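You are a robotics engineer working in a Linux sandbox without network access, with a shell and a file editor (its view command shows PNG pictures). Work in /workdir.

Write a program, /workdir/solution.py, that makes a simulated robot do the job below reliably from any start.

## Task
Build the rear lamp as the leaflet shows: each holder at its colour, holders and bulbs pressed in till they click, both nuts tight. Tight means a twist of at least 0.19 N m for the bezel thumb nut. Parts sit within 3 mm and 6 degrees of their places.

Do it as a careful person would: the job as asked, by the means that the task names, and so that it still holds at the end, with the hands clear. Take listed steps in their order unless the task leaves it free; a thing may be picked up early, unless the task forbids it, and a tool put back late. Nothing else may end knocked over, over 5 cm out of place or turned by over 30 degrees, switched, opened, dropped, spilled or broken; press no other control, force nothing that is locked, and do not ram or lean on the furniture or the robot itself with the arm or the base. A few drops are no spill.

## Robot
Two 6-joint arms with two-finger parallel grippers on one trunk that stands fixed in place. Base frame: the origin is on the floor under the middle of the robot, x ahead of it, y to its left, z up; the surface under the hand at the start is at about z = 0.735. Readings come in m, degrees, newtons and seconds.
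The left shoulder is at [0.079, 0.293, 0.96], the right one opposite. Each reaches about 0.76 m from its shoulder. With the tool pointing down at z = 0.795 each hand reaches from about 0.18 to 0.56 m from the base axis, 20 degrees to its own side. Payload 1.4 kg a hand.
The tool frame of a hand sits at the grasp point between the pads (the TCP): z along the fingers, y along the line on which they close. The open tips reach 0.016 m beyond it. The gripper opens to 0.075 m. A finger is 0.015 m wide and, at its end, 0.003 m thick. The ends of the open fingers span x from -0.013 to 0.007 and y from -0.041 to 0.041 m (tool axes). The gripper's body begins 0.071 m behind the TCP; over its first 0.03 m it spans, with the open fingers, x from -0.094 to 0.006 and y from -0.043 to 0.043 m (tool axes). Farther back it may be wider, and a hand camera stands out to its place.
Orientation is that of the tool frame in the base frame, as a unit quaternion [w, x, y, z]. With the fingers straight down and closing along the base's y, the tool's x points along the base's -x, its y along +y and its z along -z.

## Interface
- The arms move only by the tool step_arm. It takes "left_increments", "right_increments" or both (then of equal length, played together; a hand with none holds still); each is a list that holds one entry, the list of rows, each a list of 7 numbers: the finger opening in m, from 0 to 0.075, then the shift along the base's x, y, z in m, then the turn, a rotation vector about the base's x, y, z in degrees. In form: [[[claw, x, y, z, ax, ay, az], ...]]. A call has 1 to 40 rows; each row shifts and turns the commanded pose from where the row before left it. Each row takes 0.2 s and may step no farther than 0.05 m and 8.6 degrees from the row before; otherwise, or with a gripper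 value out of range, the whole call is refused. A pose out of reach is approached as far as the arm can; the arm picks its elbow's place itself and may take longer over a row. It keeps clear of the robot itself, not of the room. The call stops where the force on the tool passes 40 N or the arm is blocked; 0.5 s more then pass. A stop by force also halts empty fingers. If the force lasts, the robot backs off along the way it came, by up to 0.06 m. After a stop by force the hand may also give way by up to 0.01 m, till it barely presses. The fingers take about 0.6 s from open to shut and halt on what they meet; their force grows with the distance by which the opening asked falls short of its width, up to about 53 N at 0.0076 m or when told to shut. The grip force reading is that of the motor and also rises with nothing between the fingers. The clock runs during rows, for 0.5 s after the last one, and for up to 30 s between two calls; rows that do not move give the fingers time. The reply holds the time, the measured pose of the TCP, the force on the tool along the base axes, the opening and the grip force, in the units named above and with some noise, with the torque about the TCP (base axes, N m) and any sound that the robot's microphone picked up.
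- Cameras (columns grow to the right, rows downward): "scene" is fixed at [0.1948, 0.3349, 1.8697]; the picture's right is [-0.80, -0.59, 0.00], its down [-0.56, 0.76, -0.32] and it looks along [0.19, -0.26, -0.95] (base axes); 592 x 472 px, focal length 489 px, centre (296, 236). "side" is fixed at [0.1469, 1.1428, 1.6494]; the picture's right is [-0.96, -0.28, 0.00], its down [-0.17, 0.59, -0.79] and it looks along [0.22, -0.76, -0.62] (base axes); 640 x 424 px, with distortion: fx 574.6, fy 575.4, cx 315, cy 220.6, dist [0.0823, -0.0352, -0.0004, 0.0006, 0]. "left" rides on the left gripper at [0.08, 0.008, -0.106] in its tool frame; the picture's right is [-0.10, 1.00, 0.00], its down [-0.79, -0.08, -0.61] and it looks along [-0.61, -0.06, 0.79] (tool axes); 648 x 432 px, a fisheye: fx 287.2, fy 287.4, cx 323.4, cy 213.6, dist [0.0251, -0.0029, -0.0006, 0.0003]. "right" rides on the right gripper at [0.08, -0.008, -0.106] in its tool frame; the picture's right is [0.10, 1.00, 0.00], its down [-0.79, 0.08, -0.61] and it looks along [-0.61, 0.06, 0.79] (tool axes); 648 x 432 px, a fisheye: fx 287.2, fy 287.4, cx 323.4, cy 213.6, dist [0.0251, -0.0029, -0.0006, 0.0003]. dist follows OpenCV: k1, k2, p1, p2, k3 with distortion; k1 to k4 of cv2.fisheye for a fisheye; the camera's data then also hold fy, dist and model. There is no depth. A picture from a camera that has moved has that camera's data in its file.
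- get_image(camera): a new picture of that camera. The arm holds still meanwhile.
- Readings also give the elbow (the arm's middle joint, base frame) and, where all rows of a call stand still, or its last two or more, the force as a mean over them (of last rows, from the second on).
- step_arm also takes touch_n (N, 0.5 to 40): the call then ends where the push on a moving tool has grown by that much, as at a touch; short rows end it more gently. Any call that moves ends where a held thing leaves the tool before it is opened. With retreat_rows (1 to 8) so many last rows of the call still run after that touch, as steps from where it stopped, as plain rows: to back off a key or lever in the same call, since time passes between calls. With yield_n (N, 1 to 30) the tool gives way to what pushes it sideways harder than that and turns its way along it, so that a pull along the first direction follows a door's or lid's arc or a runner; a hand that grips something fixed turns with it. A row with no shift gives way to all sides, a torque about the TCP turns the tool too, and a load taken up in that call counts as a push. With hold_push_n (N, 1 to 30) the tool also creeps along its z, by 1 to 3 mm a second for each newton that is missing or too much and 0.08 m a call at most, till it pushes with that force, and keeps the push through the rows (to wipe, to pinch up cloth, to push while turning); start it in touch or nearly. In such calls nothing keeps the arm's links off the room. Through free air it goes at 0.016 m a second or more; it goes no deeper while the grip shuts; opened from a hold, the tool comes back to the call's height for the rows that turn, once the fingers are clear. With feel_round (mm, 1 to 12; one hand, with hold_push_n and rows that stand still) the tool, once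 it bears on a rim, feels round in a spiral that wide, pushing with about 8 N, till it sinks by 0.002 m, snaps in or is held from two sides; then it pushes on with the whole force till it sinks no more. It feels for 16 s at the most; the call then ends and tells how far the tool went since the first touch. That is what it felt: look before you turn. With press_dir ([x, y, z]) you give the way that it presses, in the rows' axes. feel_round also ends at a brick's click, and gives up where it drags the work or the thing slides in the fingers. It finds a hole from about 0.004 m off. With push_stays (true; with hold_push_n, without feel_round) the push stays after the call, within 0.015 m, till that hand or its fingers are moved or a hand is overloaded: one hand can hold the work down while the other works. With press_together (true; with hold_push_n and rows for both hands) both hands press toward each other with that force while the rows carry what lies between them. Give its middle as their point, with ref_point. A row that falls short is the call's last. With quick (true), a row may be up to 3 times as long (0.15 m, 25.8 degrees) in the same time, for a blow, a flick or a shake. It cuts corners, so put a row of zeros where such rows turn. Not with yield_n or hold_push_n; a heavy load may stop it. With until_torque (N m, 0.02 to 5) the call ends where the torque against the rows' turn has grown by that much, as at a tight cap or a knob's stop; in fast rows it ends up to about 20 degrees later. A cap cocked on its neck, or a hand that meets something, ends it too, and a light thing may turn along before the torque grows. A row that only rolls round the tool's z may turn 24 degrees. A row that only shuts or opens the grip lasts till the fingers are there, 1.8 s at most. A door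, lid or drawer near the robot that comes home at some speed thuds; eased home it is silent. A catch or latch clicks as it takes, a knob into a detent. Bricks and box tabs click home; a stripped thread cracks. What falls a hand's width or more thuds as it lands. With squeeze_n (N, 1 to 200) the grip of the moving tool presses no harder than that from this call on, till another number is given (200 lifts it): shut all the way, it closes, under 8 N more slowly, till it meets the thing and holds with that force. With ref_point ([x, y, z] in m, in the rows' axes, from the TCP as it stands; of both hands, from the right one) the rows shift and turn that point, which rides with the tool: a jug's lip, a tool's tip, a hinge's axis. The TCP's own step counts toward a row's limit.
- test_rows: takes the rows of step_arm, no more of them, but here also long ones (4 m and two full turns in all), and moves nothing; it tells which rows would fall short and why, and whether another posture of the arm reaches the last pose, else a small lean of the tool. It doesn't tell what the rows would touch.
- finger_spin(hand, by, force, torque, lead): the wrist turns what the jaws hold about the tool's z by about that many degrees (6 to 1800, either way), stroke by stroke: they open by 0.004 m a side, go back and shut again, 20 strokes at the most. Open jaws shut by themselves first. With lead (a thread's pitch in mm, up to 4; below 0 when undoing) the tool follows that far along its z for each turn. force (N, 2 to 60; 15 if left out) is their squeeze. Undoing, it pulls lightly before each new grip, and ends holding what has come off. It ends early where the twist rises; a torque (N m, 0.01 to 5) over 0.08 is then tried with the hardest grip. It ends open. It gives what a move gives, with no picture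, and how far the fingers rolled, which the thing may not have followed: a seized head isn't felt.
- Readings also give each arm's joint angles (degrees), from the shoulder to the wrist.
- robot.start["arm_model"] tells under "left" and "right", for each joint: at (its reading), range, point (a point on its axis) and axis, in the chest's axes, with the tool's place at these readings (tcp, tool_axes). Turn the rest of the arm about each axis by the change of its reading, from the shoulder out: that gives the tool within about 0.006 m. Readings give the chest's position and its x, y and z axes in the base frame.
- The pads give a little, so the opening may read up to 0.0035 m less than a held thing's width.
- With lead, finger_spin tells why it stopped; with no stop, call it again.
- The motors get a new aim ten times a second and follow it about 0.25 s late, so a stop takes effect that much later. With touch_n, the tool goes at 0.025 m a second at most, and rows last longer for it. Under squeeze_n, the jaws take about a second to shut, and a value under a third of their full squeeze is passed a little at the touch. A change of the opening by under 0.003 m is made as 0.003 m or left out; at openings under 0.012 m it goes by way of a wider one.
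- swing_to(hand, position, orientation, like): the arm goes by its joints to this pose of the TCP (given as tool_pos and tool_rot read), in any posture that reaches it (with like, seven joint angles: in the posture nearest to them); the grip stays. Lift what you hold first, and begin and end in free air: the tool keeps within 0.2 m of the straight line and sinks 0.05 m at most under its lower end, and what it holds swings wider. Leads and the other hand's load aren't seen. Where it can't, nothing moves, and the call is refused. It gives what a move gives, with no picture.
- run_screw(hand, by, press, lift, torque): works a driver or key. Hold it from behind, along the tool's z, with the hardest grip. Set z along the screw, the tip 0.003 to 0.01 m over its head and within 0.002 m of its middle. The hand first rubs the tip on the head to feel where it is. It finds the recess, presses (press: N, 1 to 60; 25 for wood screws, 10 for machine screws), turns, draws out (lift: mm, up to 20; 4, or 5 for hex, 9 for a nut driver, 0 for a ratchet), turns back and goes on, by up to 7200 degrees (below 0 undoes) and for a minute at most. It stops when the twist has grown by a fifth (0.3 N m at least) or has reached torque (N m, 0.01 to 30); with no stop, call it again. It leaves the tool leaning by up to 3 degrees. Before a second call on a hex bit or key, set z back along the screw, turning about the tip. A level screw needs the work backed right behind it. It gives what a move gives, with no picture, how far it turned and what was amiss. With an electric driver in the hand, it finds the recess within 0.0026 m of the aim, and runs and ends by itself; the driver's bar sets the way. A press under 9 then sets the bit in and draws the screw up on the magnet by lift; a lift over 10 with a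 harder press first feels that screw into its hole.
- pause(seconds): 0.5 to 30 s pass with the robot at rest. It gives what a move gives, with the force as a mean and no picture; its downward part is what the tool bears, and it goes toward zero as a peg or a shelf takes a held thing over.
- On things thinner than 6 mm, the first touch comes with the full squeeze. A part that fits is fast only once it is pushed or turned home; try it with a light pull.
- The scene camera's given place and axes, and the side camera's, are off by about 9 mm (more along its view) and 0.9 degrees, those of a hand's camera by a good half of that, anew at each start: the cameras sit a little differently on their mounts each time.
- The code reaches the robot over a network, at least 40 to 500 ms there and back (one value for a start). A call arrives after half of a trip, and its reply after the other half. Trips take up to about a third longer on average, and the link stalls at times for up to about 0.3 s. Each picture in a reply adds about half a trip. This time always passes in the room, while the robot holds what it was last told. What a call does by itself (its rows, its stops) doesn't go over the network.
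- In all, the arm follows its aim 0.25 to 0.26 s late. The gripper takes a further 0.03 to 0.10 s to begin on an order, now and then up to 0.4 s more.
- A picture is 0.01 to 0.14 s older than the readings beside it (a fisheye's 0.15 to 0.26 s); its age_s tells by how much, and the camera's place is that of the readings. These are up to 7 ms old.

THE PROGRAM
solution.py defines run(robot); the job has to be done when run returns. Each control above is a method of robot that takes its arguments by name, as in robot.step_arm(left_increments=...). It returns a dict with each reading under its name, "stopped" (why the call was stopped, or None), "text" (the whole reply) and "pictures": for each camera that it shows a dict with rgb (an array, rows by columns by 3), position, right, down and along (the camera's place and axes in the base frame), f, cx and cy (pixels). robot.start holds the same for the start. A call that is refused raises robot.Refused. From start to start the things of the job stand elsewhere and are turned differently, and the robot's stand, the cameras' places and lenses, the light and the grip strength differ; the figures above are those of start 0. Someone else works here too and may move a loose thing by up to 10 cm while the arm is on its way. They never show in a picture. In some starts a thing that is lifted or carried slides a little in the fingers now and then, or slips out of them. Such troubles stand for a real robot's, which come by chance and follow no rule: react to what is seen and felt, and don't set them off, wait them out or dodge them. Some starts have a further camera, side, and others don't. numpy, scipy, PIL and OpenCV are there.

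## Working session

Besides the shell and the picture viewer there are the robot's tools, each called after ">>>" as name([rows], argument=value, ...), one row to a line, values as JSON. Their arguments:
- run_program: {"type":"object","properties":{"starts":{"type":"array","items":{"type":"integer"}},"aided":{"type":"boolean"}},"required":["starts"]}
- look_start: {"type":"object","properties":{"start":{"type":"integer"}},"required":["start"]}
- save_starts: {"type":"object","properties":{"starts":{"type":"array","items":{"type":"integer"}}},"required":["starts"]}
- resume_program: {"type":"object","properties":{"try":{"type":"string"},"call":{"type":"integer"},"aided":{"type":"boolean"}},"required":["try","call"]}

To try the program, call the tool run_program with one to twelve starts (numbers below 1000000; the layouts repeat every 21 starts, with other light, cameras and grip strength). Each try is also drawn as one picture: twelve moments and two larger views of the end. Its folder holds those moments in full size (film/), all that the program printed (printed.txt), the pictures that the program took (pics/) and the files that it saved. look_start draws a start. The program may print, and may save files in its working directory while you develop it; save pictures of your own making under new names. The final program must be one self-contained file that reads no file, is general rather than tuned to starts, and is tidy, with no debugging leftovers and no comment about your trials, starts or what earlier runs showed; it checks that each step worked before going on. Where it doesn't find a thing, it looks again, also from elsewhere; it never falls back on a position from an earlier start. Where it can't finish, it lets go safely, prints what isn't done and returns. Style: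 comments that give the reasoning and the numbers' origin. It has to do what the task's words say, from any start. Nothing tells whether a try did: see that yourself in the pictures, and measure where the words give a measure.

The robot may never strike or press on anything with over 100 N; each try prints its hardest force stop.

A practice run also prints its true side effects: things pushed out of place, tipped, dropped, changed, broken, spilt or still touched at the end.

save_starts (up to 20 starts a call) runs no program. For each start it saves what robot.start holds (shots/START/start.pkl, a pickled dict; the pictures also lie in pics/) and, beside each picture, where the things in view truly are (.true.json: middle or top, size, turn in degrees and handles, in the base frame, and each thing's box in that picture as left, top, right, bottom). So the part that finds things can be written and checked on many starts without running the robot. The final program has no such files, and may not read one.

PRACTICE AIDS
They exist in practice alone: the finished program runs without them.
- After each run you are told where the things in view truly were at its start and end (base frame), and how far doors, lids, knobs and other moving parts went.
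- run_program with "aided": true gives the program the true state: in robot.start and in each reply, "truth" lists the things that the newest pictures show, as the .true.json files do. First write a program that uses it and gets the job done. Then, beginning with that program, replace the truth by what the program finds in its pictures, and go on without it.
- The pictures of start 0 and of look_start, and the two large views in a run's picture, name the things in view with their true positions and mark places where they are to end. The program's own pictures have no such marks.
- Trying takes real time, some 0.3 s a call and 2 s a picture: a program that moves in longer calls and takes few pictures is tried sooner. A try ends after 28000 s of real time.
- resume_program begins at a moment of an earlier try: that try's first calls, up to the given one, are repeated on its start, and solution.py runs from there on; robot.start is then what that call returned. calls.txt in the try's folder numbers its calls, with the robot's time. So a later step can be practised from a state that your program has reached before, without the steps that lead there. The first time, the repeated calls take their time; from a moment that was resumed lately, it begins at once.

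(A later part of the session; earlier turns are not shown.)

```bash
cd /workdir && cat src/p5_find* src/p5b_parts*
```

```text
# ----------------------------------------------------------------------------------------------
# Finding things
# ----------------------------------------------------------------------------------------------

# Colours against the table's, as View.colours gives them, with their spread.
COLOURS = {"orange": ((0.55, -0.34, 0.4), (0.12, 0.14, 0.5)),
           "red": ((1.0, 0.06, 0.3), (0.25, 0.1, 0.6)),
           "blue": ((-0.14, 0.58, 0.1), (0.12, 0.15, 0.6)),
           "white": ((0.14, 0.16, 0.55), (0.08, 0.08, 0.25)),
           "deck": ((0.19, 0.11, -0.6), (0.1, 0.1, 0.3))}


def likeness(colours, name):
    mean, sd = COLOURS[name]
    return np.exp(-0.5 * np.sum(((colours - np.float32(mean)) / np.float32(sd)) ** 2, -1))


def ring_mean(image, inner, outer):
    """The mean of an image over a ring round each pixel."""
    r = np.hypot(*np.meshgrid(span(outer, 1), span(outer, 1)))
    ring = np.float32((r >= inner) & (r <= outer))
    return cv2.filter2D(np.float32(image), -1, ring / ring.sum(), borderType=cv2.BORDER_CONSTANT)


def find_rings(view):
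    """Rough places of the sockets' coloured rings on the dark deck, from one picture."""
    cell, eye = 1.5 * MM, view.camera.p
    cells = span(0.3, cell)
    plane = grid(eye[0] + cells, eye[1] + cells, [TABLE + DECK * MM]).reshape(len(cells), len(cells), 3)
    uv = view.project(plane)
    colours, shown = sample(view.colours(), uv), sample(view.open_pixels(), uv, cv2.INTER_NEAREST)
    dark = shown * (colours[..., 2] < cv2.dilate(colours[..., 2] * shown, np.ones((21, 21))) - 0.3)
    setting = ring_mean(dark, 14, 18) * ring_mean(dark, 0, 4) * (ring_mean(shown, 0, 13) > 0.98)
    rings = {}
    for name in SOCKETS:
        score = ring_mean(likeness(colours, name), 6.5, 10.5) * setting
        if score.max() > 0.2:
            rings[name] = plane.reshape(-1, 3)[score.argmax()]
    spaced = lambda a, b: abs(np.linalg.norm(rings[a] - rings[b]) / abs(SOCKETS[a] - SOCKETS[b]) / MM - 1) < 0.2
    return {a: place for a, place in rings.items() if any(spaced(a, b) for b in rings if b != a)}


def calibrate_on_housing(views):
    """Finds the housing, and with it the arms' errors: first from the rings, then from all edges."""
    rings = [find_rings(view) for view in views]
    places = {name: [r[name] for r in rings if name in r] for name in SOCKETS}
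    if min(map(len, places.values())) < 2:
        raise Trouble("the housing's four sockets are not in sight")
    row = np.array([np.median(p, 0) for p in places.values()])
    along = row[-1] - row[0]
    housing = Body(HOUSING, flat(*row.mean(0)[:2], TABLE, np.arctan2(along[1], along[0]))).expect_level(0.05, 20 * DEG)
    sightings = [(view, np.repeat([[SOCKETS[name] * MM, 0, DECK * MM] for name in r], 2, 0),
                  np.repeat(view.project(np.array(list(r.values()))), 2, 0), np.tile(np.eye(2), (len(r), 1)))
                 for view, r in zip(views, rings) if r]

    def measure(reach):
        for view, local, seen, normal in sightings:
            points = housing.pose.out(local)
            uv = view.project(points)
            offset = np.sum((seen - uv) * normal, 1)
            yield view, housing, points, uv, normal, offset, 1 / (1 + (offset / reach) ** 2) ** 2, np.arange(len(uv))

    views = [s[0] for s in sightings]
    arms = list({view.arm.hand: view.arm for view in views}.values())
    adjust(views, [housing], measure, (80, 40, 20, 10, 5, 3), arms=arms)
    fit(views, [housing], arms=arms)
    return housing


def search_flat(views, shape, foot, xs, ys, yaws):
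    """The level pose within these bounds whose top edges are best borne out by the pictures.
    The pictures' edges are gathered in a map for each height, over which the shape is slid."""
    cell = 2 * MM
    local, tangents, _ = shape.seen_from(EZ)
    level = np.abs(tangents[:, 2]) < 0.1
    local, tangents = local[level][::2], tangents[level][::2]
    heights, layer = np.unique(np.round(local[:, 2] / (3 * MM)), return_inverse=True)
    pad = int(shape.radius / cell) + 2
    nx, ny = int(np.ptp(xs) / cell) + 1, int(np.ptp(ys) / cell) + 1
    plane = grid(xs[0] + cell * np.arange(-pad, nx + pad), ys[0] + cell * np.arange(-pad, ny + pad), [foot])
    maps, weight = np.zeros((len(heights), 8, len(plane)), np.float32), np.full((len(heights), 1, len(plane)), 0.5)
    for view in views:
        near = np.nonzero(np.linalg.norm(plane - view.camera.p, axis=1) < 0.36)[0]
        for k in range(len(heights)):
            points = plane[near] + EZ * local[layer == k, 2].mean()
            uv = view.project(points)
            shown = sample(view.open_pixels(), uv, cv2.INTER_NEAREST) > 0
            points, uv = points[shown], uv[shown]
            dx, dy = view.project(points + EX * MM) - uv, view.project(points + EY * MM) - uv
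            for way, angle in enumerate(np.arange(8) * np.pi / 8):
                maps[k, way, near[shown]] += view.edge_support(uv, (dx * np.cos(angle) + dy * np.sin(angle))[:, ::-1] * [1, -1])
            weight[k, 0, near[shown]] += 1
    maps = np.float32(maps / weight).reshape(len(heights), 8, nx + 2 * pad, ny + 2 * pad)
    found = []
    for yaw in yaws:
        steps = np.round(local @ turn(2, yaw).T / cell).astype(int) + pad
        ways = np.round((np.arctan2(tangents[:, 1], tangents[:, 0]) + yaw) * 8 / np.pi).astype(int) % 8
        score = sum(maps[k, way, i:i + nx, j:j + ny] for k, way, (i, j, _) in zip(layer, ways, steps))
        i, j = np.unravel_index(score.argmax(), score.shape)
        found.append((score[i, j], flat(xs[0] + i * cell, ys[0] + j * cell, foot, yaw)))
    return Body(shape, max(found, key=lambda f: f[0])[1]).expect_level(5 * MM, 2 * DEG)


def support(views, body, shifts, others=()):
    """How well the pictures' edges bear out the body, at each of these shifts from its pose."""
    total, count = np.zeros(len(shifts)), 0
    for view in views:
        local, tangents, _ = body.visible_edges(view, others)
        points = body.pose.out(local)
        normal = view.across(points, tangents @ body.pose.R.T)[1]
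        total += view.edge_support(view.project(points + shifts[:, None]), normal).sum(1)
        count += len(points)
    return total / (count + 20)


# Tints against the table's: middle, direction of the long axis (degrees), long and short spread.
PAINTS = {"table": ((-0.01, 0), 0, 0.04, 0.04), "wood": ((0.375, -0.18), -60, 0.07, 0.028),
          "grey": ((0.18, 0.08), -63, 0.08, 0.04), "orange": ((0.71, -0.75), -75, 0.28, 0.09),
          "red": ((1.2, 0.02), 0, 0.27, 0.13), "blue": ((-0.18, 0.62), 0, 0.12, 0.13),
          "brass": ((0.32, -0.5), -72, 0.18, 0.055), "amber": ((0.62, -0.14), -45, 0.16, 0.1)}
PAINT_OF = {"white": "grey", "clear": "grey", ("lens", "amber"): "orange"}


def paint_of(sort):
    return list(PAINTS).index(PAINT_OF.get(sort) or PAINT_OF.get(sort[1], sort[1]))


def paint_maps(view):
    """For each paint, the chance that a block of 2 by 2 pixels shows it (0 to 255)."""
    if "paints" not in view.cache:
        tints = cv2.resize(cv2.GaussianBlur(view.tints(), (0, 0), 0.5), None, fx=0.5, fy=0.5, interpolation=cv2.INTER_AREA)
        odds = []
        for middle, way, *sd in PAINTS.values():
            d = (tints - np.float32(middle)) @ np.float32(turn(2, way * DEG)[:2, :2] / sd)
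            odds.append(1 / np.square(np.square(1 + (d[..., 0] ** 2 + d[..., 1] ** 2) / 6)) / np.float32(np.sqrt(np.prod(sd))))
        view.cache["paints"] = (255 * np.array(odds) / (sum(odds) + 0.01)).astype(np.uint8)
    return view.cache["paints"]


def painted(view, paint, uv):
    """The chance that these pixels show this paint."""
    return sample(paint_maps(view)[paint], uv / 2 - 0.25) / np.float32(255)


def blank_out(view, bodies):
    """Takes the grey furniture out of a view's grey paint, so that grey parts stand out, and the
    leaflet, which has pictures of all the parts, out of the view altogether. What is bright on the
    dark housing stays, as it may be a part that lies there."""
    rows, cols = view.rgb.shape[:2]
    bright = cv2.dilate(np.uint8(view.colours()[..., 2] > 0), np.ones((5, 5)))[::2, ::2] > 0
    rays = view.ray(grid(np.arange(0, rows, 2) + 0.5, np.arange(0, cols, 2) + 0.5)[:, ::-1])
    for body in bodies:
        if body.shape.grey:
            met = np.any([box.met_by(body.pose.into(view.camera.p), rays @ body.pose.R)
                          for box in body.shape.solids if isinstance(box, Box)], 0).reshape(bright.shape)
            if body.shape is LEAFLET:
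                view.open_pixels()[np.kron(met, np.ones((2, 2), bool))] = 0
            else:
                paint_maps(view)[list(PAINTS).index("grey"), met & ~(bright & (body.shape is HOUSING))] = 0


def room_distance(points, bodies, reach=15 * MM):
    """Distance of points to the table, or to the nearest body that is within reach of them."""
    x, y, z = (np.ascontiguousarray(points[..., i]) for i in range(3))
    gap, low, high = z - TABLE, np.array([x.min(), y.min(), z.min()]) if x.size else 0, [x.max(), y.max(), z.max()] if x.size else 0
    for body in bodies:
        middle, radius = body.middle, body.shape.radius
        if np.linalg.norm(middle - np.clip(middle, low, high)) < radius + np.max(reach):
            near = (x - middle[0]) ** 2 + (y - middle[1]) ** 2 + (z - middle[2]) ** 2 < (radius + reach) ** 2
            gap[near] = np.minimum(gap[near], body.distance(points[near]))
    return gap


class Votes:
    """Cells of space over the table, each with the share of views that show each paint there."""
    CELL = 4 * MM

    def __init__(self, views, xs, ys, top):
        axes = np.arange(*xs, self.CELL), np.arange(*ys, self.CELL), TABLE + np.arange(6 * MM, top, 1.5 * self.CELL)
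        self.size, self.cells = tuple(map(len, axes)), grid(*axes)
        votes, self.weight = np.zeros((len(PAINTS), len(self.cells)), np.float32), np.zeros(len(self.cells), np.float32)
        for view in views:
            reach = np.linalg.norm(self.cells - view.camera.p, axis=1)
            near = np.nonzero(reach < 0.34)[0]
            uv = view.project(self.cells[near])
            shown = sample(view.open_pixels(), uv, cv2.INTER_NEAREST) > 0
            near, (col, row) = near[shown], np.round(uv[shown]).astype(int).T // 2
            votes[:, near] += paint_maps(view)[:, row, col] / 255 * (0.2 / reach[near]) ** 2
            self.weight[near] += (0.2 / reach[near]) ** 2
        self.share = votes / (self.weight + 0.3)

    def peaks(self, sort, bodies, count):
        """Places where a part of this sort may be, likeliest first."""
        kind, share = KINDS[sort[0]], self.share[paint_of(sort)].reshape(self.size)
        blur = kind.width / 4 / self.CELL
        share = ndimage.gaussian_filter(share, (blur, blur, 0)) - ndimage.gaussian_filter(share, (2.5 * blur, 2.5 * blur, 0))
        some = share > 0.02
        height = room_distance(self.cells[some.ravel()], bodies)
        share[some] *= np.exp(-0.5 * ((height - min(kind.width, kind.length) / 2) / (7 * MM)) ** 2)
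        tops = np.nonzero(((share == ndimage.maximum_filter(share, (5, 5, 9))) & (share > 0.03)).ravel())[0]
        places = self.cells[tops[np.argsort(-share.ravel()[tops])]]
        return list(places[unclaimed(places, bodies)][:count])


def within(points, xs, ys):
    return (points[..., 0] > xs[0]) & (points[..., 0] < xs[1]) & (points[..., 1] > ys[0]) & (points[..., 1] < ys[1])


def unclaimed(points, bodies):
    """Which of the points are not where a known part already is."""
    free = np.ones(len(points), bool)
    for part in [body for body in bodies if isinstance(body, Part)]:
        free &= np.linalg.norm((points - part.middle)[:, :2], axis=1) > part.kind.width / 2 + 4 * MM
    return free


def views_of(views, point, radius, count=7):
    """The nearest views that show a ball round the point."""
    ball = point + radius * np.r_[np.eye(3), -np.eye(3)[:2]]
    ranked = sorted((np.linalg.norm(view.camera.p - point) / (view.sees(ball).mean() ** 2 + 1e-3), i) for i, view in enumerate(views))
    return [views[i] for reach, i in ranked[:count] if reach < FARTHEST]


def unrest(kind, poses, bodies):
    """By how much a part at these poses sinks into things, or lacks support to some side."""
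    skin = poses.out(kind.skin)
    gap = room_distance(skin, bodies)
    out = turn(2, np.arange(8) * np.pi / 4)[..., 0] @ np.swapaxes(skin - poses.out(kind.middle[None]), -1, -2)
    return np.maximum(-gap.min(-1), np.where(out > -3 * MM, gap[..., None, :], 1).min(-1).max(-1))


def likely_poses(views, sort, centre, bodies, count=3):
    """Tries a part in every direction and at every shift within reach against the pictures'
    edges and paints. A small shift only slides its outline, so each view is scored once."""
    kind, frames = KINDS[sort[0]], directions(14 * DEG)
    shifts = grid(span(15 * MM, 1.5 * MM), span(15 * MM, 1.5 * MM), span(10 * MM, 2 * MM))
    score = np.zeros((len(frames), len(shifts)), np.float32)
    for view in views:
        toward = unit(view.camera.p - centre) @ frames
        R = frames @ turn(2, np.arctan2(toward[:, 1], toward[:, 0]))
        outline = kind.outlines[np.round(np.arccos(np.clip(toward[:, 2], -1, 1)) / np.pi * 36).astype(int)]
        pose = Pose(centre - R @ kind.middle, R)
        uv, normal = view.across(pose.out(outline[..., :3]).reshape(-1, 3), (outline[..., 3:] @ np.swapaxes(R, 1, 2)).reshape(-1, 3))
        way = np.round(np.arctan2(normal[:, 1], normal[:, 0]) * 8 / np.pi).astype(int).reshape(len(R), -1) % 8
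        slide = np.round(view.project(centre + shifts) - view.project(centre)).astype(int)
        uv, core, low, size = uv.reshape(len(R), -1, 2), view.project(pose.out(kind.core)), slide.min(0), np.ptp(slide, axis=0) + 1
        (left, top), (right, bottom) = np.int_([uv.min((0, 1)) + low - 5, uv.max((0, 1)) + low + size + 5])
        box = np.dstack(np.meshgrid(range(left, right), range(top, bottom)))
        maps = np.r_[edge_maps(sample(view.rgb, box)), np.uint8([255 * painted(view, paint_of(sort), box)])]
        maps[:, sample(view.open_pixels(), box) == 0] = 60          # what is hidden counts as a middling match
        windows = np.lib.stride_tricks.sliding_window_view(maps, size[::-1], (1, 2))
        for layers, pixels, weight in ((way.T, uv, 0.7), ([8] * len(kind.core), core, 0.3)):
            total = np.zeros((len(R), *size[::-1]), np.uint16)
            for layer, col, row in zip(layers, *(np.round(pixels).astype(int) + low - [left, top]).T):
                total += windows[layer, row, col]
            score += total[:, slide[:, 1] - low[1], slide[:, 0] - low[0]] * np.float32(weight / 255 / pixels.shape[1] / len(views))
    best = np.argpartition(-score, 6, axis=1)[:, :6].ravel()
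    which = np.repeat(np.arange(len(frames)), 6)
    poses = Pose(centre + shifts[best] - frames[which] @ kind.middle, frames[which])
    score = score[which, best] - 0.015 * np.maximum(unrest(kind, poses, bodies) / MM - 2.5, 0)
    score += usualness(poses.axis)
    found = []
    for k in np.argsort(-score):
        if score[k] < max(0.2, score.max() - 0.06) or len(found) == count:
            break
        if all(angle_between(poses[k].axis, pose.axis) > 40 * DEG for pose in found):
            found.append(poses[k])
    return found


def paint_share(views, part, others):
    """How much of what shows of the part has its paint; of a clear bulb, 0.4 is all that can be asked."""
    points, shares = part.pose.out(part.kind.core), []
    for view in views:
        shown = view.sees(points)
        for body in others:
            shown &= ~body.hides(points, view.camera.p)
        shares += list(painted(view, paint_of(part.sort), view.project(points[shown])))
    return min(sum(shares) / max(len(shares), 1) / (0.4 if part.sort == ("bulb", "clear") else 1), 1)


FIXED = VIEW_SD / 100
# The least rating at which a part is believed: about midway between those of real parts and of
# their look-alikes, such as the housing's coloured rings.
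PRESENT = {"holder": 0.6, "cup": 0.52, "bulb": 0.48, "lens": 0.53, "nut": 0.45}


def rating(views, part, others):
    """How well the pictures bear out the part at its pose, by its paint and by those of its edges
    that do not run along a known body's (0 to 1)."""
    def its_own(view, uv, normal):
        own = np.ones(len(uv), bool)
        for body in others:
            if body not in view.cache:
                local, tangents, _ = body.visible_edges(view, others)
                view.cache[body] = view.across(body.pose.out(local), tangents @ body.pose.R.T)
            gap, across = uv[:, None] - view.cache[body][0], view.cache[body][1]
            own &= ~((np.abs(np.sum(gap * across, -1)) < 1.5) & (np.linalg.norm(gap, axis=-1) < 6) & (np.abs(normal @ across.T) > 0.9)).any(1)
        return own

    return agreement(views, part, others, its_own)[0] ** 0.7 * paint_share(views, part, others) ** 0.3


def usualness(axis):
    """Parts mostly stand, often lie, and are hardly ever upside down."""
    return 0.02 * axis[..., 2] + 0.02 * (axis[..., 2] > 0.9)


def refine(views, part, others, resting=False):
    """Fits a part to the views, which stay as they were, and rates the result. One that rests
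    squarely on something keeps its height and tilt, and is the likelier for it."""
    tools = [view.tool for view in views]
    part.expect(*(([3 * MM, 3 * MM, 0.2 * MM], [0.2 * DEG, 0.2 * DEG, 8 * DEG]) if resting else ([3 * MM] * 3, [6 * DEG] * 3)))
    fit(views, [part], others, (3, 2), view_sd=VIEW_SD / 2)
    merit = rating(views, part, others) + usualness(part.pose.axis) + 0.06 * resting
    for view, tool in zip(views, tools):
        view.put(tool)
    return merit - 0.04 * max(abs(unrest(part.kind, part.pose, others)) / MM - 1.2, 0)


def at_rest(kind, pose, bodies):
    """The pose set square on what is under it, standing or lying, if it is near such a rest."""
    tilt = min((0, kind.lies, np.pi), key=lambda tilt: abs(np.arccos(np.clip(pose.axis[2], -1, 1)) - tilt))
    R, pivot = turn(2, np.arctan2(*pose.axis[1::-1])) @ turn(1, tilt), EZ * kind.grips[0]
    heights = span(6 * MM, 0.4 * MM)[:, None] * EZ
    poses = Pose(pose.out(pivot) - R @ pivot + heights, np.tile(R, (len(heights), 1, 1)))
    wobble = np.abs(unrest(kind, poses, bodies))
    return poses[wobble.argmin()] if wobble.min() < 1 * MM and angle_between(R[:, 2], pose.axis) < 25 * DEG else None


def candidates(views, sort, pose, others):
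    """The part fitted freely from this pose and, where it can, set square: (merit, part) for each."""
    free = Part(sort, pose)
    found = [(refine(views, free, others), free)]
    square = at_rest(free.kind, pose, others) or at_rest(free.kind, free.pose, others)
    if square:
        part = Part(sort, square)
        found.append((refine(views, part, others, True), part))
    for merit, part in found: part.merit = merit   #D
    return found


def rack_places(kind, bodies):
    """The poses in which parts of this kind stand in the rack's holes."""
    y, z = {"holder": (RAILS[0][0], 9.8), "bulb": (RAILS[1][0], 7.5)}.get(kind.name, (None, None))
    return [body.pose @ flat(x * MM, y * MM, z * MM) for body in bodies if body.shape is RACK and z for x in RACK_HOLES]


def standing_bulbs(views, bodies, xs, ys, count=5):
    """Poses in which a bulb may stand on the rack or the board. A clear one takes on the colour of
    the wood there, so it is its round outline that is looked for."""
    radius, poses = 12.15 * MM, []
    for body in [body for body in bodies if body.shape in (RACK, BOARD)]:
        cells = grid(span(0.15, 2 * MM), span(0.088, 2 * MM), [0])
        tops = np.max([top * MM * (body.shape.distance(cells + EZ * (top - 1) * MM) < 0) for top in (BOARD_TOP, *(top for _, top in RAILS))], 0)
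        feet = body.pose.out(cells + EZ * (tops[:, None] - 1.7 * MM))
        centres, total, weight = feet + EZ * KINDS["bulb"].grips[0], np.zeros(len(cells)), np.full(len(cells), 1.0)
        wanted = within(feet, xs, ys) & unclaimed(feet, bodies)
        for view in views:
            near = np.nonzero(wanted & (np.linalg.norm(centres - view.camera.p, axis=1) < 0.26))[0]
            near = near[view.sees(centres[near], radius)]
            toward = unit(view.camera.p - centres[near])
            across = unit(np.cross(toward, EX + EY / 3))
            angles = np.arange(16)[:, None, None] * np.pi / 8
            rim = view.project(centres[near] + radius * (np.cos(angles) * across + np.sin(angles) * np.cross(toward, across)))
            total[near] += np.sqrt(view.edge_support(rim, rim - view.project(centres[near]))).mean(0)
            weight[near] += 1
        score = (total / weight).reshape(151, -1)
        score = np.where(score == ndimage.maximum_filter(score, 9), score, 0).ravel()
        poses += [(score[k], Pose(feet[k])) for k in np.argsort(-score)[:count] if score[k] > 0]
    standing_bulbs.log = [(round(float(s), 2), (p.p * 1000).round()) for s, p in sorted(poses, key=lambda p: -p[0])]   #D
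    return [pose for _, pose in sorted(poses, key=lambda p: -p[0])[:count]]


def leads(views, votes, sort, count, bodies, xs, ys, hints):
    """Where a part of this sort is worth looking for: its middle, and its pose if that can be guessed."""
    kind, hints = KINDS[sort[0]], [hint for hint in hints if hint.sort == sort]
    poses = rack_places(kind, bodies) + [hint.pose for hint in hints]
    poses += standing_bulbs(views, bodies, xs, ys) if sort == ("bulb", "clear") else []
    places = votes.peaks(sort, bodies, 2 * count + 2 + int(4 * np.ptp(ys))) + [hint.middle for hint in hints if not unclaimed(hint.middle[None], bodies)[0]]
    found = [(pose.out(kind.middle), pose) for pose in poses] + [(centre, None) for centre in places]
    return [(centre, pose) for centre, pose in found if within(centre, xs, ys)]


def find_parts(views, wanted, bodies, xs, ys, hints=(), missed=None):
    """The wanted parts (sort: number) that show within the bounds, beside the known bodies.
    Big things come first, as they hide small ones; kinds that look alike compete for a place.
    Less proof is asked of a sort that has been missed everywhere else."""
    for view in views:
        blank_out(view, bodies)
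    piled = any(body.place and within(body.middle, xs, ys) for body in bodies)
    votes, found = Votes(views, xs, ys, (96 if piled else 56) * MM), []
    for kinds in (("lens", "cup"), ("holder",), ("nut",), ("bulb",)):
        rated, known = [], bodies + found
        for sort in [sort for sort in wanted if sort[0] in kinds and wanted[sort] > 0]:
            for centre, given in leads(views, votes, sort, wanted[sort], known, xs, ys, hints):
                near, others = views_of(views, centre, KINDS[sort[0]].width / 2), [b for b in known if b.distance(centre) < 0.06]
                for pose in [] if len(near) < 2 else [given] if given else likely_poses(near, sort, centre, others):
                    rated += candidates(near, sort, pose, others)
        find_parts.log = getattr(find_parts, "log", [])[-300:] + [p for _, p in rated]   #D
        for merit, part in sorted(rated, key=lambda r: -r[0]):
            crowded = any(part.crowds(other) for other in bodies + found if isinstance(other, Part))
            believed = merit > PRESENT[part.kind.name] - 0.12 * (part.sort == missed)
            if believed and not crowded and sum(p.sort == part.sort for p in found) < wanted[part.sort]:
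                found.append(part)
    return found


def bare_table(views, xs, ys):
    """A map of the places at which some view shows the table's bare top."""
    cells, bare = grid(xs, ys, [TABLE]), False
    for view in views:
        uv = view.project(cells)
        bare |= (painted(view, 0, uv) * sample(view.open_pixels(), uv) > 0.8) & (np.linalg.norm(cells - view.camera.p, axis=1) < 0.7)
    return np.float32(bare.reshape(len(xs), len(ys)))


def find_table_ends(views):
    """How far to the right and to the left the table has been seen. A wall stands at its right
    end, and a bench beyond its left one."""
    ys = span(0.95, 4 * MM)
    ys = ys[bare_table(views, np.arange(0.25, 0.7, 0.01), ys).mean(0) > 0.25]
    return np.array([ys.min(), ys.max()])


def find_leaflet(views, bezel):
    """The leaflet's easel stands behind the bezel, and covers a piece of the table as wide as itself."""
    cell, found = 4 * MM, []
    xs, ys = bezel.pose.p[0] + np.arange(-0.05, 0.36, cell), bezel.pose.p[1] + span(0.5, cell)
    bare, cells = bare_table(views, xs, ys), grid(span(0.16, cell), span(0.26, cell), [0]).reshape(81, -1, 3)
    for yaw in -np.pi / 2 + span(16 * DEG, 1 * DEG):
        along, behind = np.abs(cells @ turn(2, yaw)[:, 0]), cells @ turn(2, yaw)[:, 1]
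        covered = (along < 0.21) & (behind > 0) & (behind < 0.08)
        around = (along < 0.225) & (behind > -0.012) & (behind < 0.08) & ~covered
        score = cv2.filter2D(bare, -1, np.float32(around / around.sum() - 4 * covered / covered.sum()), borderType=cv2.BORDER_CONSTANT)
        score[:20] = score[-25:] = -4
        i, j = np.unravel_index(score.argmax(), score.shape)
        found.append((score[i, j], flat(xs[i], ys[j], TABLE, yaw)))
    return Body(LEAFLET, max(found, key=lambda f: f[0])[1])
```

```bash
cd /workdir && cat src/p6_rig* src/p7_plan*
```

```text
# ----------------------------------------------------------------------------------------------
# Moving. Poses are true ones; the arm's model turns them into what the motors have to read.
# ----------------------------------------------------------------------------------------------

WIDE = 0.075
LONGEST_ROW = 0.04                                  # which keeps a row's turn under 8.6 degrees, too
STIFFNESS = np.array([80, 80, 80, 10, 10, 10])      # of the joints, N m per rad: their lag under a known push


class Rig:
    def __init__(self, robot):
        self.robot, self.reply, self.clicks = robot, robot.start, 0
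        self.arms = {hand: Arm(hand) for hand in HANDS}
        self.mount = dict(RECKONED_MOUNT)
        self.aim = {hand: self.reading(hand) for hand in HANDS}       # the commanded poses
        self.drift = {hand: np.zeros(6) for hand in HANDS}            # the model's error just here
        self.opening = {hand: WIDE for hand in HANDS}

    def reading(self, hand):
        turned = Rotation.from_quat(np.roll(self.reply[hand + "_tool_rot"], -1))
        return Pose(self.reply[hand + "_tool_pos"], turned.as_matrix())

    def joints(self, hand):
        return self.arms[hand].inverse(self.reading(hand))

    def tool(self, hand):
        return self.arms[hand].true_pose(self.joints(hand)).nudged(self.drift[hand])

    def lag(self, hand):
        return self.aim[hand].minus(self.reading(hand))

    def width(self, hand):
        return self.reply[hand + "_gripper_width"]

    def force(self, hand):
        return np.array(self.reply.get(hand + "_mean force") or self.reply[hand + "_force"])

    def twist(self, hand):
        """The torque with which the tool turns clockwise, seen from above."""
        return self.reply[hand + "_ft_torque"][2]

    def look(self, hand):
        """A picture is older than its pose, so it only counts once the arm has come to rest."""
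        for _ in range(3):
            before = self.reading(hand)
            picture = self.call("get_image", camera=hand)["pictures"][hand]
            if np.linalg.norm(self.reading(hand).p - before.p) < 0.4 * MM:
                break
            log("still moving", self.reading(hand).minus(before) / s6)   #D
        return View(picture, self.arms[hand], self.mount[hand], self.width(hand))

    def trust(self, view):
        """Moves from here on start at the place where this view was found to be."""
        self.drift[view.arm.hand] = view.tool.minus(view.reckoned())

    def call(self, control, **arguments):
        try:
            reply = getattr(self.robot, control)(**arguments)
        except self.robot.Refused as refusal:
            raise Trouble(f"{control} was refused: {refusal}")
        dbg.heard(reply, control)   #D
        self.reply = {**{key: value for key, value in self.reply.items() if "mean" not in key}, **reply}
        self.clicks += sum(line.startswith("heard") and ("snap" in line or "click" in line) for line in reply["text"].split("\n"))
        return reply

    def play(self, paths, **options):
        """Sends the hands through lists of commanded poses. Returns why they stopped, or None."""
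        paths = {hand: [pose for ends in zip([self.aim[hand]] + path, path) for pose in between(*ends, LONGEST_ROW)] for hand, path in paths.items()}
        longest = max(map(len, paths.values()))
        for first in range(0, longest, 40):
            rows, passed = {}, {hand: [self.aim[hand]] for hand in paths}
            for hand, path in paths.items():
                passed[hand] += [path[min(i, len(path) - 1)] for i in range(first, min(first + 40, longest))]
                steps = [b.minus(a) for a, b in zip(passed[hand], passed[hand][1:])]
                rows[hand + "_increments"] = [[[self.opening[hand], *map(float, s[:3]), *map(float, s[3:] / DEG)] for s in steps]]
            reply = self.call("step_arm", **rows, **options)
            stopped = reply["stopped"] or ("out of reach" if "out of reach" in reply["text"] else None)
            for hand in paths:          # a stop sets the command back to where the tool is
                self.aim[hand] = self.reading(hand) if stopped else passed[hand][-1]
            dbg.joints(self, paths)   #D
            if stopped:
                return stopped
        return None

    def run(self, paths, **options):
        """As play, for moves that nothing should stop."""
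        stopped = self.play(paths, **options)
        if stopped:
            raise Trouble(f"a move was stopped ({stopped})")

    def joint_path(self, hand, goals, pace=0.035):
        """Commanded poses along straight lines in joint space, within a row's limits."""
        arm, path = self.arms[hand], []
        q = arm.inverse(self.aim[hand])
        for goal in goals:
            fine = arm.forward(np.linspace(q, goal, 21))
            fastest = max(np.linalg.norm(np.diff(fine.p, axis=0), axis=1).max() / pace,
                          np.linalg.norm(logm(fine.R[1:] @ np.swapaxes(fine.R[:-1], 1, 2)), axis=1).max() / (230 * DEG * pace))
            path += [arm.forward(x) for x in np.linspace(q, goal, int(20 * fastest) + 2)[1:]]
            path, q = path + path[-1:], goal           # a row of rest keeps the lagging arm from cutting the corner
        return path

    def go(self, hand, *poses, pace=0.035):
        """A move through free air."""
        arm = self.arms[hand]
        self.drift[hand] = np.zeros(6)
        path = self.joint_path(hand, [arm.joints_for(pose) for pose in poses], pace)
        self.run({hand: path + path[-1:]})
        if np.abs(self.aim[hand].minus(self.reading(hand)) / s6).max() > 14: log("AIM OFF", hand, self.aim[hand].minus(self.reading(hand)) / s6)   #D

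    def command_for(self, hand, pose, lag=np.zeros(6), wind=0):
        """The command, kept within the arm's reach, under which a lagging tool comes to this pose."""
        arm = self.arms[hand]
        command = arm.forward(arm.joints_for(pose.nudged(-self.drift[hand])) + wind).nudged(lag)
        return arm.forward(arm.inverse(command))

    def line(self, hand, goal, pace=0.01):
        """Takes the tool straight to the goal. Friction keeps each joint behind its command by
        about as much as on the last move, provided that it goes on the same way."""
        lag = self.lag(hand)
        path = [self.command_for(hand, pose, lag) for pose in between(self.tool(hand), goal, pace)]
        self.run({hand: path + path[-1:]})

    def push(self, hand, pose, lag, newtons, point):
        """Leads the tool to this pose and pushes down through this point. The joints are springs,
        so each is commanded past its place by its own share of the load."""
        _, pivots, axes = self.arms[hand].chain(self.joints(hand))
        wind = np.sum(axes * np.cross(point - pivots, -EZ * newtons), -1) / STIFFNESS
        path = between(self.aim[hand], self.command_for(hand, pose, lag, wind), 4 * MM)
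        return self.play({hand: path + path[-1:] * 2})

    def set_fingers(self, hand, opening, **options):
        self.opening[hand] = float(np.clip(opening, 0, WIDE))
        self.play({hand: [self.aim[hand]] * 3}, **options)


def between(start, goal, pace):
    """Even steps from one pose to another; a turn counts as if on a lever of 0.27 m."""
    step = goal.minus(start)
    n = int(max(np.linalg.norm(step[:3]), np.linalg.norm(step[3:]) * 0.27) / pace) + 1
    return [start.nudged(step * (i + 1) / n) for i in range(n)]


# ----------------------------------------------------------------------------------------------
# Planning: what the hand would touch, ways through the room, places to look from, and grips
# ----------------------------------------------------------------------------------------------

TIP = FINGER[1, 2]


def hand_balls(opening):
    """Centres (tool frame) and radii of balls that cover the hand, as measured by touching the table
    at many leans. The margin that they include grows from nothing at the fingertips to a few mm."""
    balls = []
    for z in (15.5, 13, 9, 4, -1, -6, -12, -19, -27, -36, -46, -58):
        back = np.interp(-z, [-15.5, -13.7, 41.2, 66], [-5.5, -6.7, -54.6, -77])
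        thick = np.interp(-z, [-15.5, 11.8, 53.2, 66], [2.7, 7.5, 24.8, 30])
        radius, step = np.interp(-z, [-6, 6, 50], [0, 1, 4]), np.interp(-z, [-6, 50], [4.5, 12])
        balls += [(x, side * (opening / 2 / MM + y), z, radius) for side in (-1, 1)
                  for x in np.linspace(back, 6.7, int((6.7 - back) / step) + 2) for y in np.linspace(0, thick, int(thick / 12) + 2)]
    balls += [(x, y, -78 - x / 14, 21) for x, y in grid(np.linspace(-84, -6, 5), np.linspace(-38, 38, 5))]
    balls += [(x, y, -108, 32) for x, y in grid([-68, -20], [-26, 26])]
    balls += [(84, y, -116, 20) for y in (-16, 0, 16)] + [(50, 0, -125, 20), (22, 0, -125, 20)]       # camera and its stalk
    balls += [(-44, 0, -160, 55)]                                                                   # wrist
    balls = np.array(balls) * MM
    return balls[:, :3], balls[:, 3]


class Room:
    """Everything that the arms have to keep clear of."""
    DECK_EDGE, DECK_TOP = 0.17, 0.87          # the robot's own deck juts over the table's front edge
    TRUNK_EDGE, TRUNK_TOP = 0.14, 1.02        # nearer to its trunk, test_rows refuses poses

    def __init__(self, bodies=(), ends=(-0.55, 0.55), shunned=()):
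        self.bodies, self.ends = list(bodies), np.array(ends)
        self.shunned = list(shunned)          # tool poses at which the present step has gone wrong

    def others(self, *without):
        return [body for body in self.bodies if body not in without]

    def distance(self, points, without=(), reach=15 * MM):
        x, y, z = np.moveaxis(points, -1, 0)
        walls = np.minimum(y - self.ends[0], self.ends[1] + 0.03 - y)
        robot = np.minimum(np.maximum(x - self.DECK_EDGE, z - self.DECK_TOP), np.maximum(x - self.TRUNK_EDGE, z - self.TRUNK_TOP))
        return np.minimum(np.minimum(walls, robot), room_distance(points, self.others(*without), reach))

    def clearance(self, arm, poses, opening, load=(), without=()):
        """How near hand, forearm and load (points in the tool frame) come to anything at each pose."""
        centres, radii = hand_balls(opening)
        joints = arm.chain(arm.joints_for(poses))[1]
        points = np.concatenate([poses.out(np.r_[centres, np.reshape(load, (-1, 3))]), joints[:, 2:4], joints[:, 2:4].mean(1, keepdims=True)], 1)
        radii = np.r_[radii, np.zeros(len(load)), [0.055] * 3]
        return np.minimum((self.distance(points, without, radii + 20 * MM) - radii).min(-1), 20 * MM)

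    def strain(self, arm, poses, opening, without=()):
        """What speaks against each pose (about 1 for a small flaw): little clearance, a joint
        near its limit, a leaning tool. Infinite where it is out of reach or something is in the way."""
        slack, tilt, side = arm.slack(poses) / DEG, np.arccos(np.clip(-poses.axis[:, 2], -1, 1)) / DEG, np.abs(poses.R[:, 2, 1])
        cost = np.where((slack > 0) & (tilt < 66) & (side < 0.67), np.maximum(2 - slack / 7, 0) ** 2 + (tilt / 45) ** 2 + 3 * side, np.inf)
        for pose in self.shunned:
            cost += 4 * (np.linalg.norm(poses.p - pose.p, axis=1) < 0.06) * np.exp(-np.sum((poses.R - pose.R) ** 2, (1, 2)) / 0.2)
        some = np.isfinite(cost)
        if some.any():
            cost[some] += tightness(self.clearance(arm, poses[some], opening, without=without))
        return cost


def tightness(gap):
    return np.where(gap > -1 * MM, np.maximum(2 - gap / (2 * MM), 0) ** 2, np.inf)


def lowest(poses, opening, load=()):
    """Height over the table of the lowest point of hand and load."""
    centres, radii = hand_balls(opening)
    return (poses.out(np.r_[centres, np.reshape(load, (-1, 3))])[..., 2] - np.r_[radii, np.zeros(len(load))]).min(-1) - TABLE


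def stack(poses):
    return Pose([pose.p for pose in poses], [pose.R for pose in poses])


OVER_PARTS = 65 * MM            # clears every loose part, also one that has been moved unseen
HIGH_POSTURES = np.array([[20, 95, 65], [35, 72, 73], [20, 82, 78]]) * DEG      # the tool upright, 0.18 to 0.24 m over the table


def route(room, arm, start, goal, opening, load=()):
    """Poses that lead clear from start to goal: up, across, and down, as low as will do. Going up,
    the hand may draw in to stay within reach; it may cross by way of a high, upright pose."""
    ends = stack([start, goal])
    low, need = lowest(ends, opening, load), min(15 * MM, room.clearance(arm, ends, opening, load).min() - 2 * MM)
    yaw, *_, roll = arm.joints_for(ends).mean(0)
    vias = [[]] + [[arm.true_pose(np.r_[yaw, pitches, 0, roll])] for pitches in HIGH_POSTURES]

    @cache
    def clear(a, b, floor):
        q = arm.joints_for(stack([a, b]))
        leg = arm.true_pose(np.linspace(*q, int(np.ptp(q, axis=0).max() / (2.5 * DEG)) + 4))
        return lowest(leg, opening, load).min() > floor and room.clearance(arm, leg, opening, load).min() > need

    @cache
    def raised(k, rise):
        for pull in (0, 0.015, 0.03, 0.06, 0.12):
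            pose = ends[k].shifted(EZ * max(OVER_PARTS + rise - low[k], 0) + unit((arm.base - ends.p[k]) * [1, 1, 0]) * pull)
            if arm.slack(pose) > min(0, arm.slack(ends[k]) - 1e-3) and clear(ends[k], pose, -np.inf):
                return pose
        return None

    rises = (0, 0.03, 0.06, 0.1, 0.15)
    for first, last, via in sorted(grid(rises, rises, range(len(vias))), key=lambda way: way @ [1, 1, 0.1]):
        stops = [raised(0, first), *vias[int(via)], raised(1, last)]
        if all(stops) and all(clear(a, b, OVER_PARTS - 10 * MM) for a, b in zip(stops, stops[1:])):
            return [pose for pose in stops if np.linalg.norm(pose.p - ends.p, axis=1).min() > 0.5 * MM] + [goal]
    raise NoWay("there is no clear way for the arm")


def viewpoints(room, arm, point, count, seen_from=()):
    """Tool poses from which the camera sees the point from near by, and from other sides than
    those it has been seen from."""
    heading, tilt, sight, distance = grid(arm.bearing(point) + span(100 * DEG, 25 * DEG), np.arange(-20, 56, 15) * DEG,
                                          np.array([10, 24, 42]) * DEG, [0.18, 0.21, 0.26]).T
    R = lean(heading, tilt)
    toward = -(R @ turn(1, -sight))[..., 2]                # sight: angle from the fingers' direction, away from the camera
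    poses = Pose(point + toward * distance[:, None] - R @ RECKONED_MOUNT[arm.hand].p, R)
    cost = distance / 0.05 + (sight > 0.6) + np.abs(heading - arm.bearing(point)) * 0.4 + np.maximum(0.75 - toward[:, 2], 0) * 10
    usable = (arm.slack(poses) > 12 * DEG) & (lowest(poses, WIDE) > OVER_PARTS + 5 * MM)
    if usable.any():
        usable[usable] = room.clearance(arm, poses[usable], WIDE) > 18 * MM
    sameness = lambda direction: 5 * np.exp(-(angle_between(toward, direction) / (30 * DEG)) ** 2)
    cost, chosen = np.where(usable, cost, np.inf) + sum(sameness(eye - point) for eye in seen_from), []
    while len(chosen) < count and np.isfinite(cost.min()):
        chosen.append(cost.argmin())
        cost += sameness(toward[chosen[-1]])
        cost[chosen[-1]] = np.inf
    return [poses[k] for k in sorted(chosen, key=lambda k: heading[k])]


def way_out(pose):
    """The direction, as near upward as can be, in which open fingers slide off what is between them."""
    return unit(EZ - pose.R[..., 1] * pose.R[..., 2, 1, None])


def grips(point, bite, headings, leans):
    """Tool poses (body frame) that close on a point, with the fingertips `bite` beyond it."""
    R = lean(*grid(headings, leans).T)
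    return Pose(point - R[..., 2] * (TIP - bite), R)


def taking(room, arm, body, holds, width):
    """The cost of taking the body with each of the holds, and the opening to come with."""
    poses, options = body.pose @ holds, []
    for play, price in ((11 * MM, 0), (7 * MM, 0.7), (4 * MM, 2.5)):
        options.append(room.strain(arm, poses, min(width + play, WIDE)) + price)
    cost, some = np.min(options, 0), np.isfinite(np.min(options, 0))
    if some.any():
        askew = body.shape.distance(holds[some].out(hand_balls(width + 2 * MM)[0])).min(-1) < 0      # on a wider part of it
        cost[some] += np.where(askew, np.inf, tightness(room.clearance(arm, poses[some], width, without=[body]) + 2 * MM))
    return cost, np.minimum(width + np.array([11, 7, 4])[np.argmin(options, 0)] * MM, WIDE)


def way_is_clear(room, arm, pose, opening, without=()):
    """Whether the hand can come down to this pose, no nearer to anything than it is at the end."""
    poses = stack([pose.shifted(way_out(pose) * rise * MM) for rise in (0, 4, 8, 13, 19, 26, 34, 43, 55)])
    gap = room.clearance(arm, poses, opening, without=without)
    return gap.min() > min(gap[0], 3 * MM) - 1 * MM and arm.slack(poses).min() > -1e-9


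def placing(room, arm, places, hold, width, without=(), extra=0):
    """The best of the places (poses of the body) for a hand with this hold, and its cost."""
    poses = places @ hold
    cost = room.strain(arm, poses, min(width + LET_GO, WIDE), without) + extra
    for k in np.argsort(cost)[:6]:
        if np.isfinite(cost[k]) and way_is_clear(room, arm, poses[k], min(width + LET_GO, WIDE), without):
            return cost[k], places[k]
    return np.inf, None


LET_GO = 8 * MM                 # by this much the fingers open to leave a part
SPINS = np.arange(-180, 180, 15) * DEG


def spun(pose):
    """A round part's pose, turned every way about its axis."""
    return pose @ Pose(np.zeros((len(SPINS), 3)), turn(2, SPINS))


def free_spot(room, arms, without=()):
    """A bare place on the table that these arms reach easily, away from where the lamp is built."""
    spots = grid(np.arange(0.25, 0.5, 0.015), span(0.48, 0.015), [TABLE + 0.005])
    spots = spots[~within(spots, (0, 0.39), (-0.23, 0.23))]
    free = np.min([body.distance(spots) for body in room.others(*without)] + [spots[:, 1] - room.ends[0] - 0.08], 0)
    far = np.max([np.abs(arm.distance(spots) - 0.31) for arm in arms], 0)
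    return spots[np.argmin(np.maximum(0.09 - free, 0) ** 2 * 4 + far ** 2 + (free < 0.04))] - EZ * 0.005


class Grip:
    """How a hand takes a body: the tool's pose in the body's frame, the body's width there, and the
    opening to come with. `final` tells whether a part can go into the lamp in this grip."""

    def __init__(self, hand, hold, width, opening, final=False):
        self.hand, self.hold, self.width, self.opening, self.final = hand, hold, width, opening, final


# The most that the tool may lean while a part goes home: presses need the force in line with the
# wrist, and a nut is turned about the tool's z. A bulb can also be stood loosely in its holder.
MOST_LEAN = {"holder": 11 * DEG, "bulb": 11 * DEG, "cup": 46 * DEG, "lens": 46 * DEG, "nut": 0.1 * DEG}


def can_finish(arm, kind, seat):
    """Whether the arm reaches a seat with the tool upright; for a nut, all through the wrist's strokes."""
    slack = arm.slack(spun(seat) @ grips(EZ * kind.grips[0], kind.bite, [0], [0])[0])
    return np.mean(slack > 5 * DEG) > (0.55 if kind.name == "nut" else 0)


NUT_OPENING = 36 * MM


def stroke_round(arm, kind, stud):
    """Upright tool poses round a nut, clockwise in steps of 7.5 degrees, as far as the arm can roll."""
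    angles = arm.bearing(stud) - span(90 * DEG, 7.5 * DEG)
    poses = Pose(np.tile(stud, (len(angles), 1)), turn(2, angles)) @ grips(EZ * kind.grips[0], kind.bite, [0], [0])[0]
    return [poses[k] for k in np.nonzero(arm.slack(poses) > 8 * DEG)[0]]


def relay_spot(room, arms, arm, part, seat):
    """Where this arm can set a part down for the arm that will finish with it."""
    able = [other for other in arms if seat and can_finish(other, part.kind, seat)] or [arm]
    return free_spot(room, [arm, arm if arm in able else able[0]], [part])


LEANS = np.arange(-180, 180, 5) * DEG


def grip_styles(kind):
    """The ways to hold a part: their price, the holds, the width, and whether it can go home so.
    The last is by its two ends, for a part that has rolled against something."""
    for price, height, bite in [(0, kind.grips[0], kind.bite), (1, kind.grips[0], 3 * MM)] + [(1.5, z, 4.5 * MM) for z in kind.grips[1:]]:
        yield price, grips(EZ * height, bite, np.arange(0, 360, 10) * DEG, LEANS), kind.width_at(height), height == kind.grips[0]
    yield 1.5, Pose(kind.middle, turn(1, -np.pi / 2)) @ grips(np.zeros(3), 4.5 * MM, [np.pi / 2, -np.pi / 2], LEANS), kind.length, False


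def plan_grip(room, arms, part, seat, lay_price):
    """The cost of the best next grip on a part, and that grip: one that serves at its seat (if any) too,
    else one that brings it to a bare place on the table, standing if it can, to be taken anew."""
    least, best = np.inf, None
    part.pose = Pose(part.pose.p, turn(2, np.arctan2(*part.pose.axis[1::-1])) @ turn(1, np.arccos(np.clip(part.pose.axis[2], -1, 1))))
    for arm in sorted(arms, key=lambda arm: arm.distance(part.pose.p)):
        spot = relay_spot(room, arms, arm, part, seat)
        for price, holds, width, final in grip_styles(part.kind):
            if price >= least:
                continue
            cost, opening = taking(room, arm, part, holds, width)
            cost = (cost + price).reshape(-1, len(LEANS))
            for j in np.argsort(cost.min(0)):
                usable = [i * len(LEANS) + j for i in np.argsort(cost[:, j])[:4] if cost[i, j] < least]
                k = next((k for k in usable if way_is_clear(room, arm, part.pose @ holds[k], opening[k])), None)
                if k is not None:
                    grip = Grip(arm.hand, holds[k], width, opening[k], final and bool(seat))
                    total = cost.flat[k] + plan_place(room, arm, part, grip, seat, spot, lay_price, least - cost.flat[k])[0]
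                    if total < least:
                        least, best = total, grip
    if best: log("grip", part, best.hand, "cost", least, "tilt", np.arccos(-(part.pose @ best.hold).axis[2]) / DEG, "width", best.width / MM, "opening", best.opening / MM)   #D
    return least, best


def upright_grip(room, arms, part):
    """The best grip straight down on a part that stands in the lamp."""
    kind, options = part.kind, []
    holds = grips(EZ * kind.grips[0], kind.bite, SPINS, [0])
    for arm in [arm for arm in arms if can_finish(arm, kind, part.pose)]:
        cost, opening = taking(room, arm, part, holds, kind.width)
        options += [(cost[k], Grip(arm.hand, holds[k], kind.width, opening[k], True)) for k in np.argsort(cost)[:6]
                    if np.isfinite(cost[k]) and way_is_clear(room, arm, part.pose @ holds[k], opening[k])]
    if not options:
        raise Trouble(f"the fingers cannot get at the {part}")
    return min(options, key=lambda option: option[0])[1]


def in_the_way(room, arms, part, seat, lay_price, cost):
    """A loose neighbour that is better taken away first, if the best grip beside it costs this much."""
    near = [body for body in room.others(part) if isinstance(body, Part) and not body.place and np.linalg.norm(body.middle - part.middle) < 0.22]
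    least, grip = plan_grip(Room(room.others(*near), room.ends, room.shunned), arms, part, seat, lay_price) if near and cost > 7 else (np.inf, None)
    if least + 7 < cost:
        centres, radii = hand_balls(grip.opening)
        gap = lambda body: (body.distance((part.pose @ grip.hold).out(centres)) - radii).min()
        for body in sorted([body for body in near if gap(body) < 8 * MM], key=gap):
            if least + plan_grip(room, arms, body, None, 3)[0] + 4 < cost:
                return body
    return None


def plan_place(room, arm, part, grip, seat, spot, lay_price, limit=np.inf, leeway=0):
    """Where this grip best brings the part: the cost, the purpose, and the part's pose there."""
    x, y, z = grip.hold.R[:, 1]
    square = Pose(R=turn(2, np.arctan2(x, y + z * z)))      # the closing line along the part's y, unless it is along its axis
    hold, best = square @ grip.hold, (np.inf, None, None)
    for purpose, price, places, extra in destinations(room, arm, part, grip.final, seat, spot, np.arctan2(hold.axis[0], -hold.axis[2]), lay_price, leeway):
        if price < min(limit, best[0]):
            cost, place = placing(room, arm, places, hold, grip.width, [part], extra)
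            if price + cost < best[0]:
                best = price + cost, purpose, place @ square
    return best


def destinations(room, arm, part, final, seat, spot, leaning, lay_price, leeway):
    """Where a hold with this lean can bring a part: purpose, its price, the poses, their own prices."""
    kind = part.kind
    if final and abs(leaning) < MOST_LEAN[kind.name] + leeway and (kind.name != "nut" or can_finish(arm, kind, seat)):
        roll = wrap(spun(seat).yaw - arm.bearing(seat.p))
        yield "home", abs(leaning), spun(seat), roll ** 2 * (kind.name == "nut")
    elif final and kind.name == "bulb" and abs(leaning) < 66 * DEG:
        yield "loose", 1.5 + (leaning < 0), spun(seat), 0       # leaning backward, the globe hides the holder
    # The hand can lean by some 40 degrees either way before it meets the table, which is hardly enough
    # to stand up a lying part. Let go a little askew, the part rights itself: it would topple at 25.
    for askew in np.array([0, 6, 12]) * DEG if kind.name != "bulb" and abs(leaning) < 66 * DEG else ():
        R = turn(2, SPINS) @ turn(1, np.sign(leaning) * askew)
        yield "stand", 2.5 + 20 * leeway + (askew / (9 * DEG)) ** 2, set_on(kind, spot, R), 0
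    if abs(leaning) > 25 * DEG:
        places = set_on(kind, spot, turn(2, SPINS) @ turn(1, np.sign(leaning) * kind.lies))
        toward = np.arctan2(places.axis[:, 1], places.axis[:, 0]) + np.pi
        after = places.out(EZ[None] * kind.grips[0])[:, 0], lean(toward, 40 * DEG)       # the hold that will stand it up
        after = Pose(after[0] - after[1][..., 2] * (TIP - kind.bite), after[1])
        yield "lay", lay_price + 20 * leeway, places, np.minimum(room.strain(arm, after, kind.width + LET_GO, [part]), 6) - 0.8


def set_on(kind, spot, R):
    """The poses with these axes at which a part touches the table with its middle over the spot."""
    return Pose(spot - R @ kind.middle - EZ * ((kind.skin - kind.middle) @ R[0, 2]).min(), R)


# Holds on the bezel, a plate of 5 mm: across its width, with the fingertips just over what it lies
# on, and through its two middle holes, which lets the hand lean as far as the reach needs.
ACROSS_BEZEL = grips(EZ * 2.5 * MM, 2 * MM, [0, np.pi], np.array([-7, -3, 3]) * DEG)
BY_WEB = grips(EZ * 2.5 * MM, 10 * MM, [np.pi / 2, -np.pi / 2], np.arange(0, 54, 3) * DEG)


def plan_carry(room, arms, body, holds, width, places, extra=0):
    """The best hand, hold and place for carrying a flat body: cost, grip and place."""
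    best = np.inf, None, None
    for arm in arms:
        poses, opening = body.pose @ holds, min(width + 11 * MM, WIDE)
        cost = room.strain(arm, poses.shifted(EZ * 3 * MM), opening, [body])
        for k in np.argsort(cost)[:4]:
            if cost[k] < best[0]:
                lifted = places.shifted(EZ * max(0, -lowest(places[:1] @ holds[k], width)[0]))
                total = cost[k] + room.strain(arm, (lifted @ holds[k]).shifted(EZ * 3 * MM), opening, [body]) + extra
                if total.min() < best[0]:
                    best = total.min(), Grip(arm.hand, holds[k], width, opening), lifted[total.argmin()]
    return best


def bezel_spots(room, arms, bezel):
    """Bare places on the table where the bezel can be taken across its width, and their prices."""
    x, y, yaw = grid(np.arange(0.28, 0.54, 0.02), span(0.44, 0.04), bezel.pose.yaw + span(60 * DEG, 10 * DEG)).T
    places = Pose(np.c_[x, y, np.full(len(x), TABLE)], turn(2, yaw))
    rim = places.out(grid(span(0.176, 0.022), span(0.033, 0.033), [0.005]))
    free = np.min([body.distance(rim).min(1) for body in room.others(bezel)] + [room.distance(rim + EZ * 0.04).min(1)], 0)
    free, keep = np.minimum(free, 25 * MM), np.nonzero(free > 10 * MM)[0]
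    after = np.min([room.strain(arm, (places[keep] @ ACROSS_BEZEL[k]).shifted(EZ * 4 * MM), WIDE, [bezel]) for arm in arms for k in (0, 3)], 0)
    return places[keep[after < 6]], (after + (25 * MM - free[keep]) / (10 * MM))[after < 6]
```

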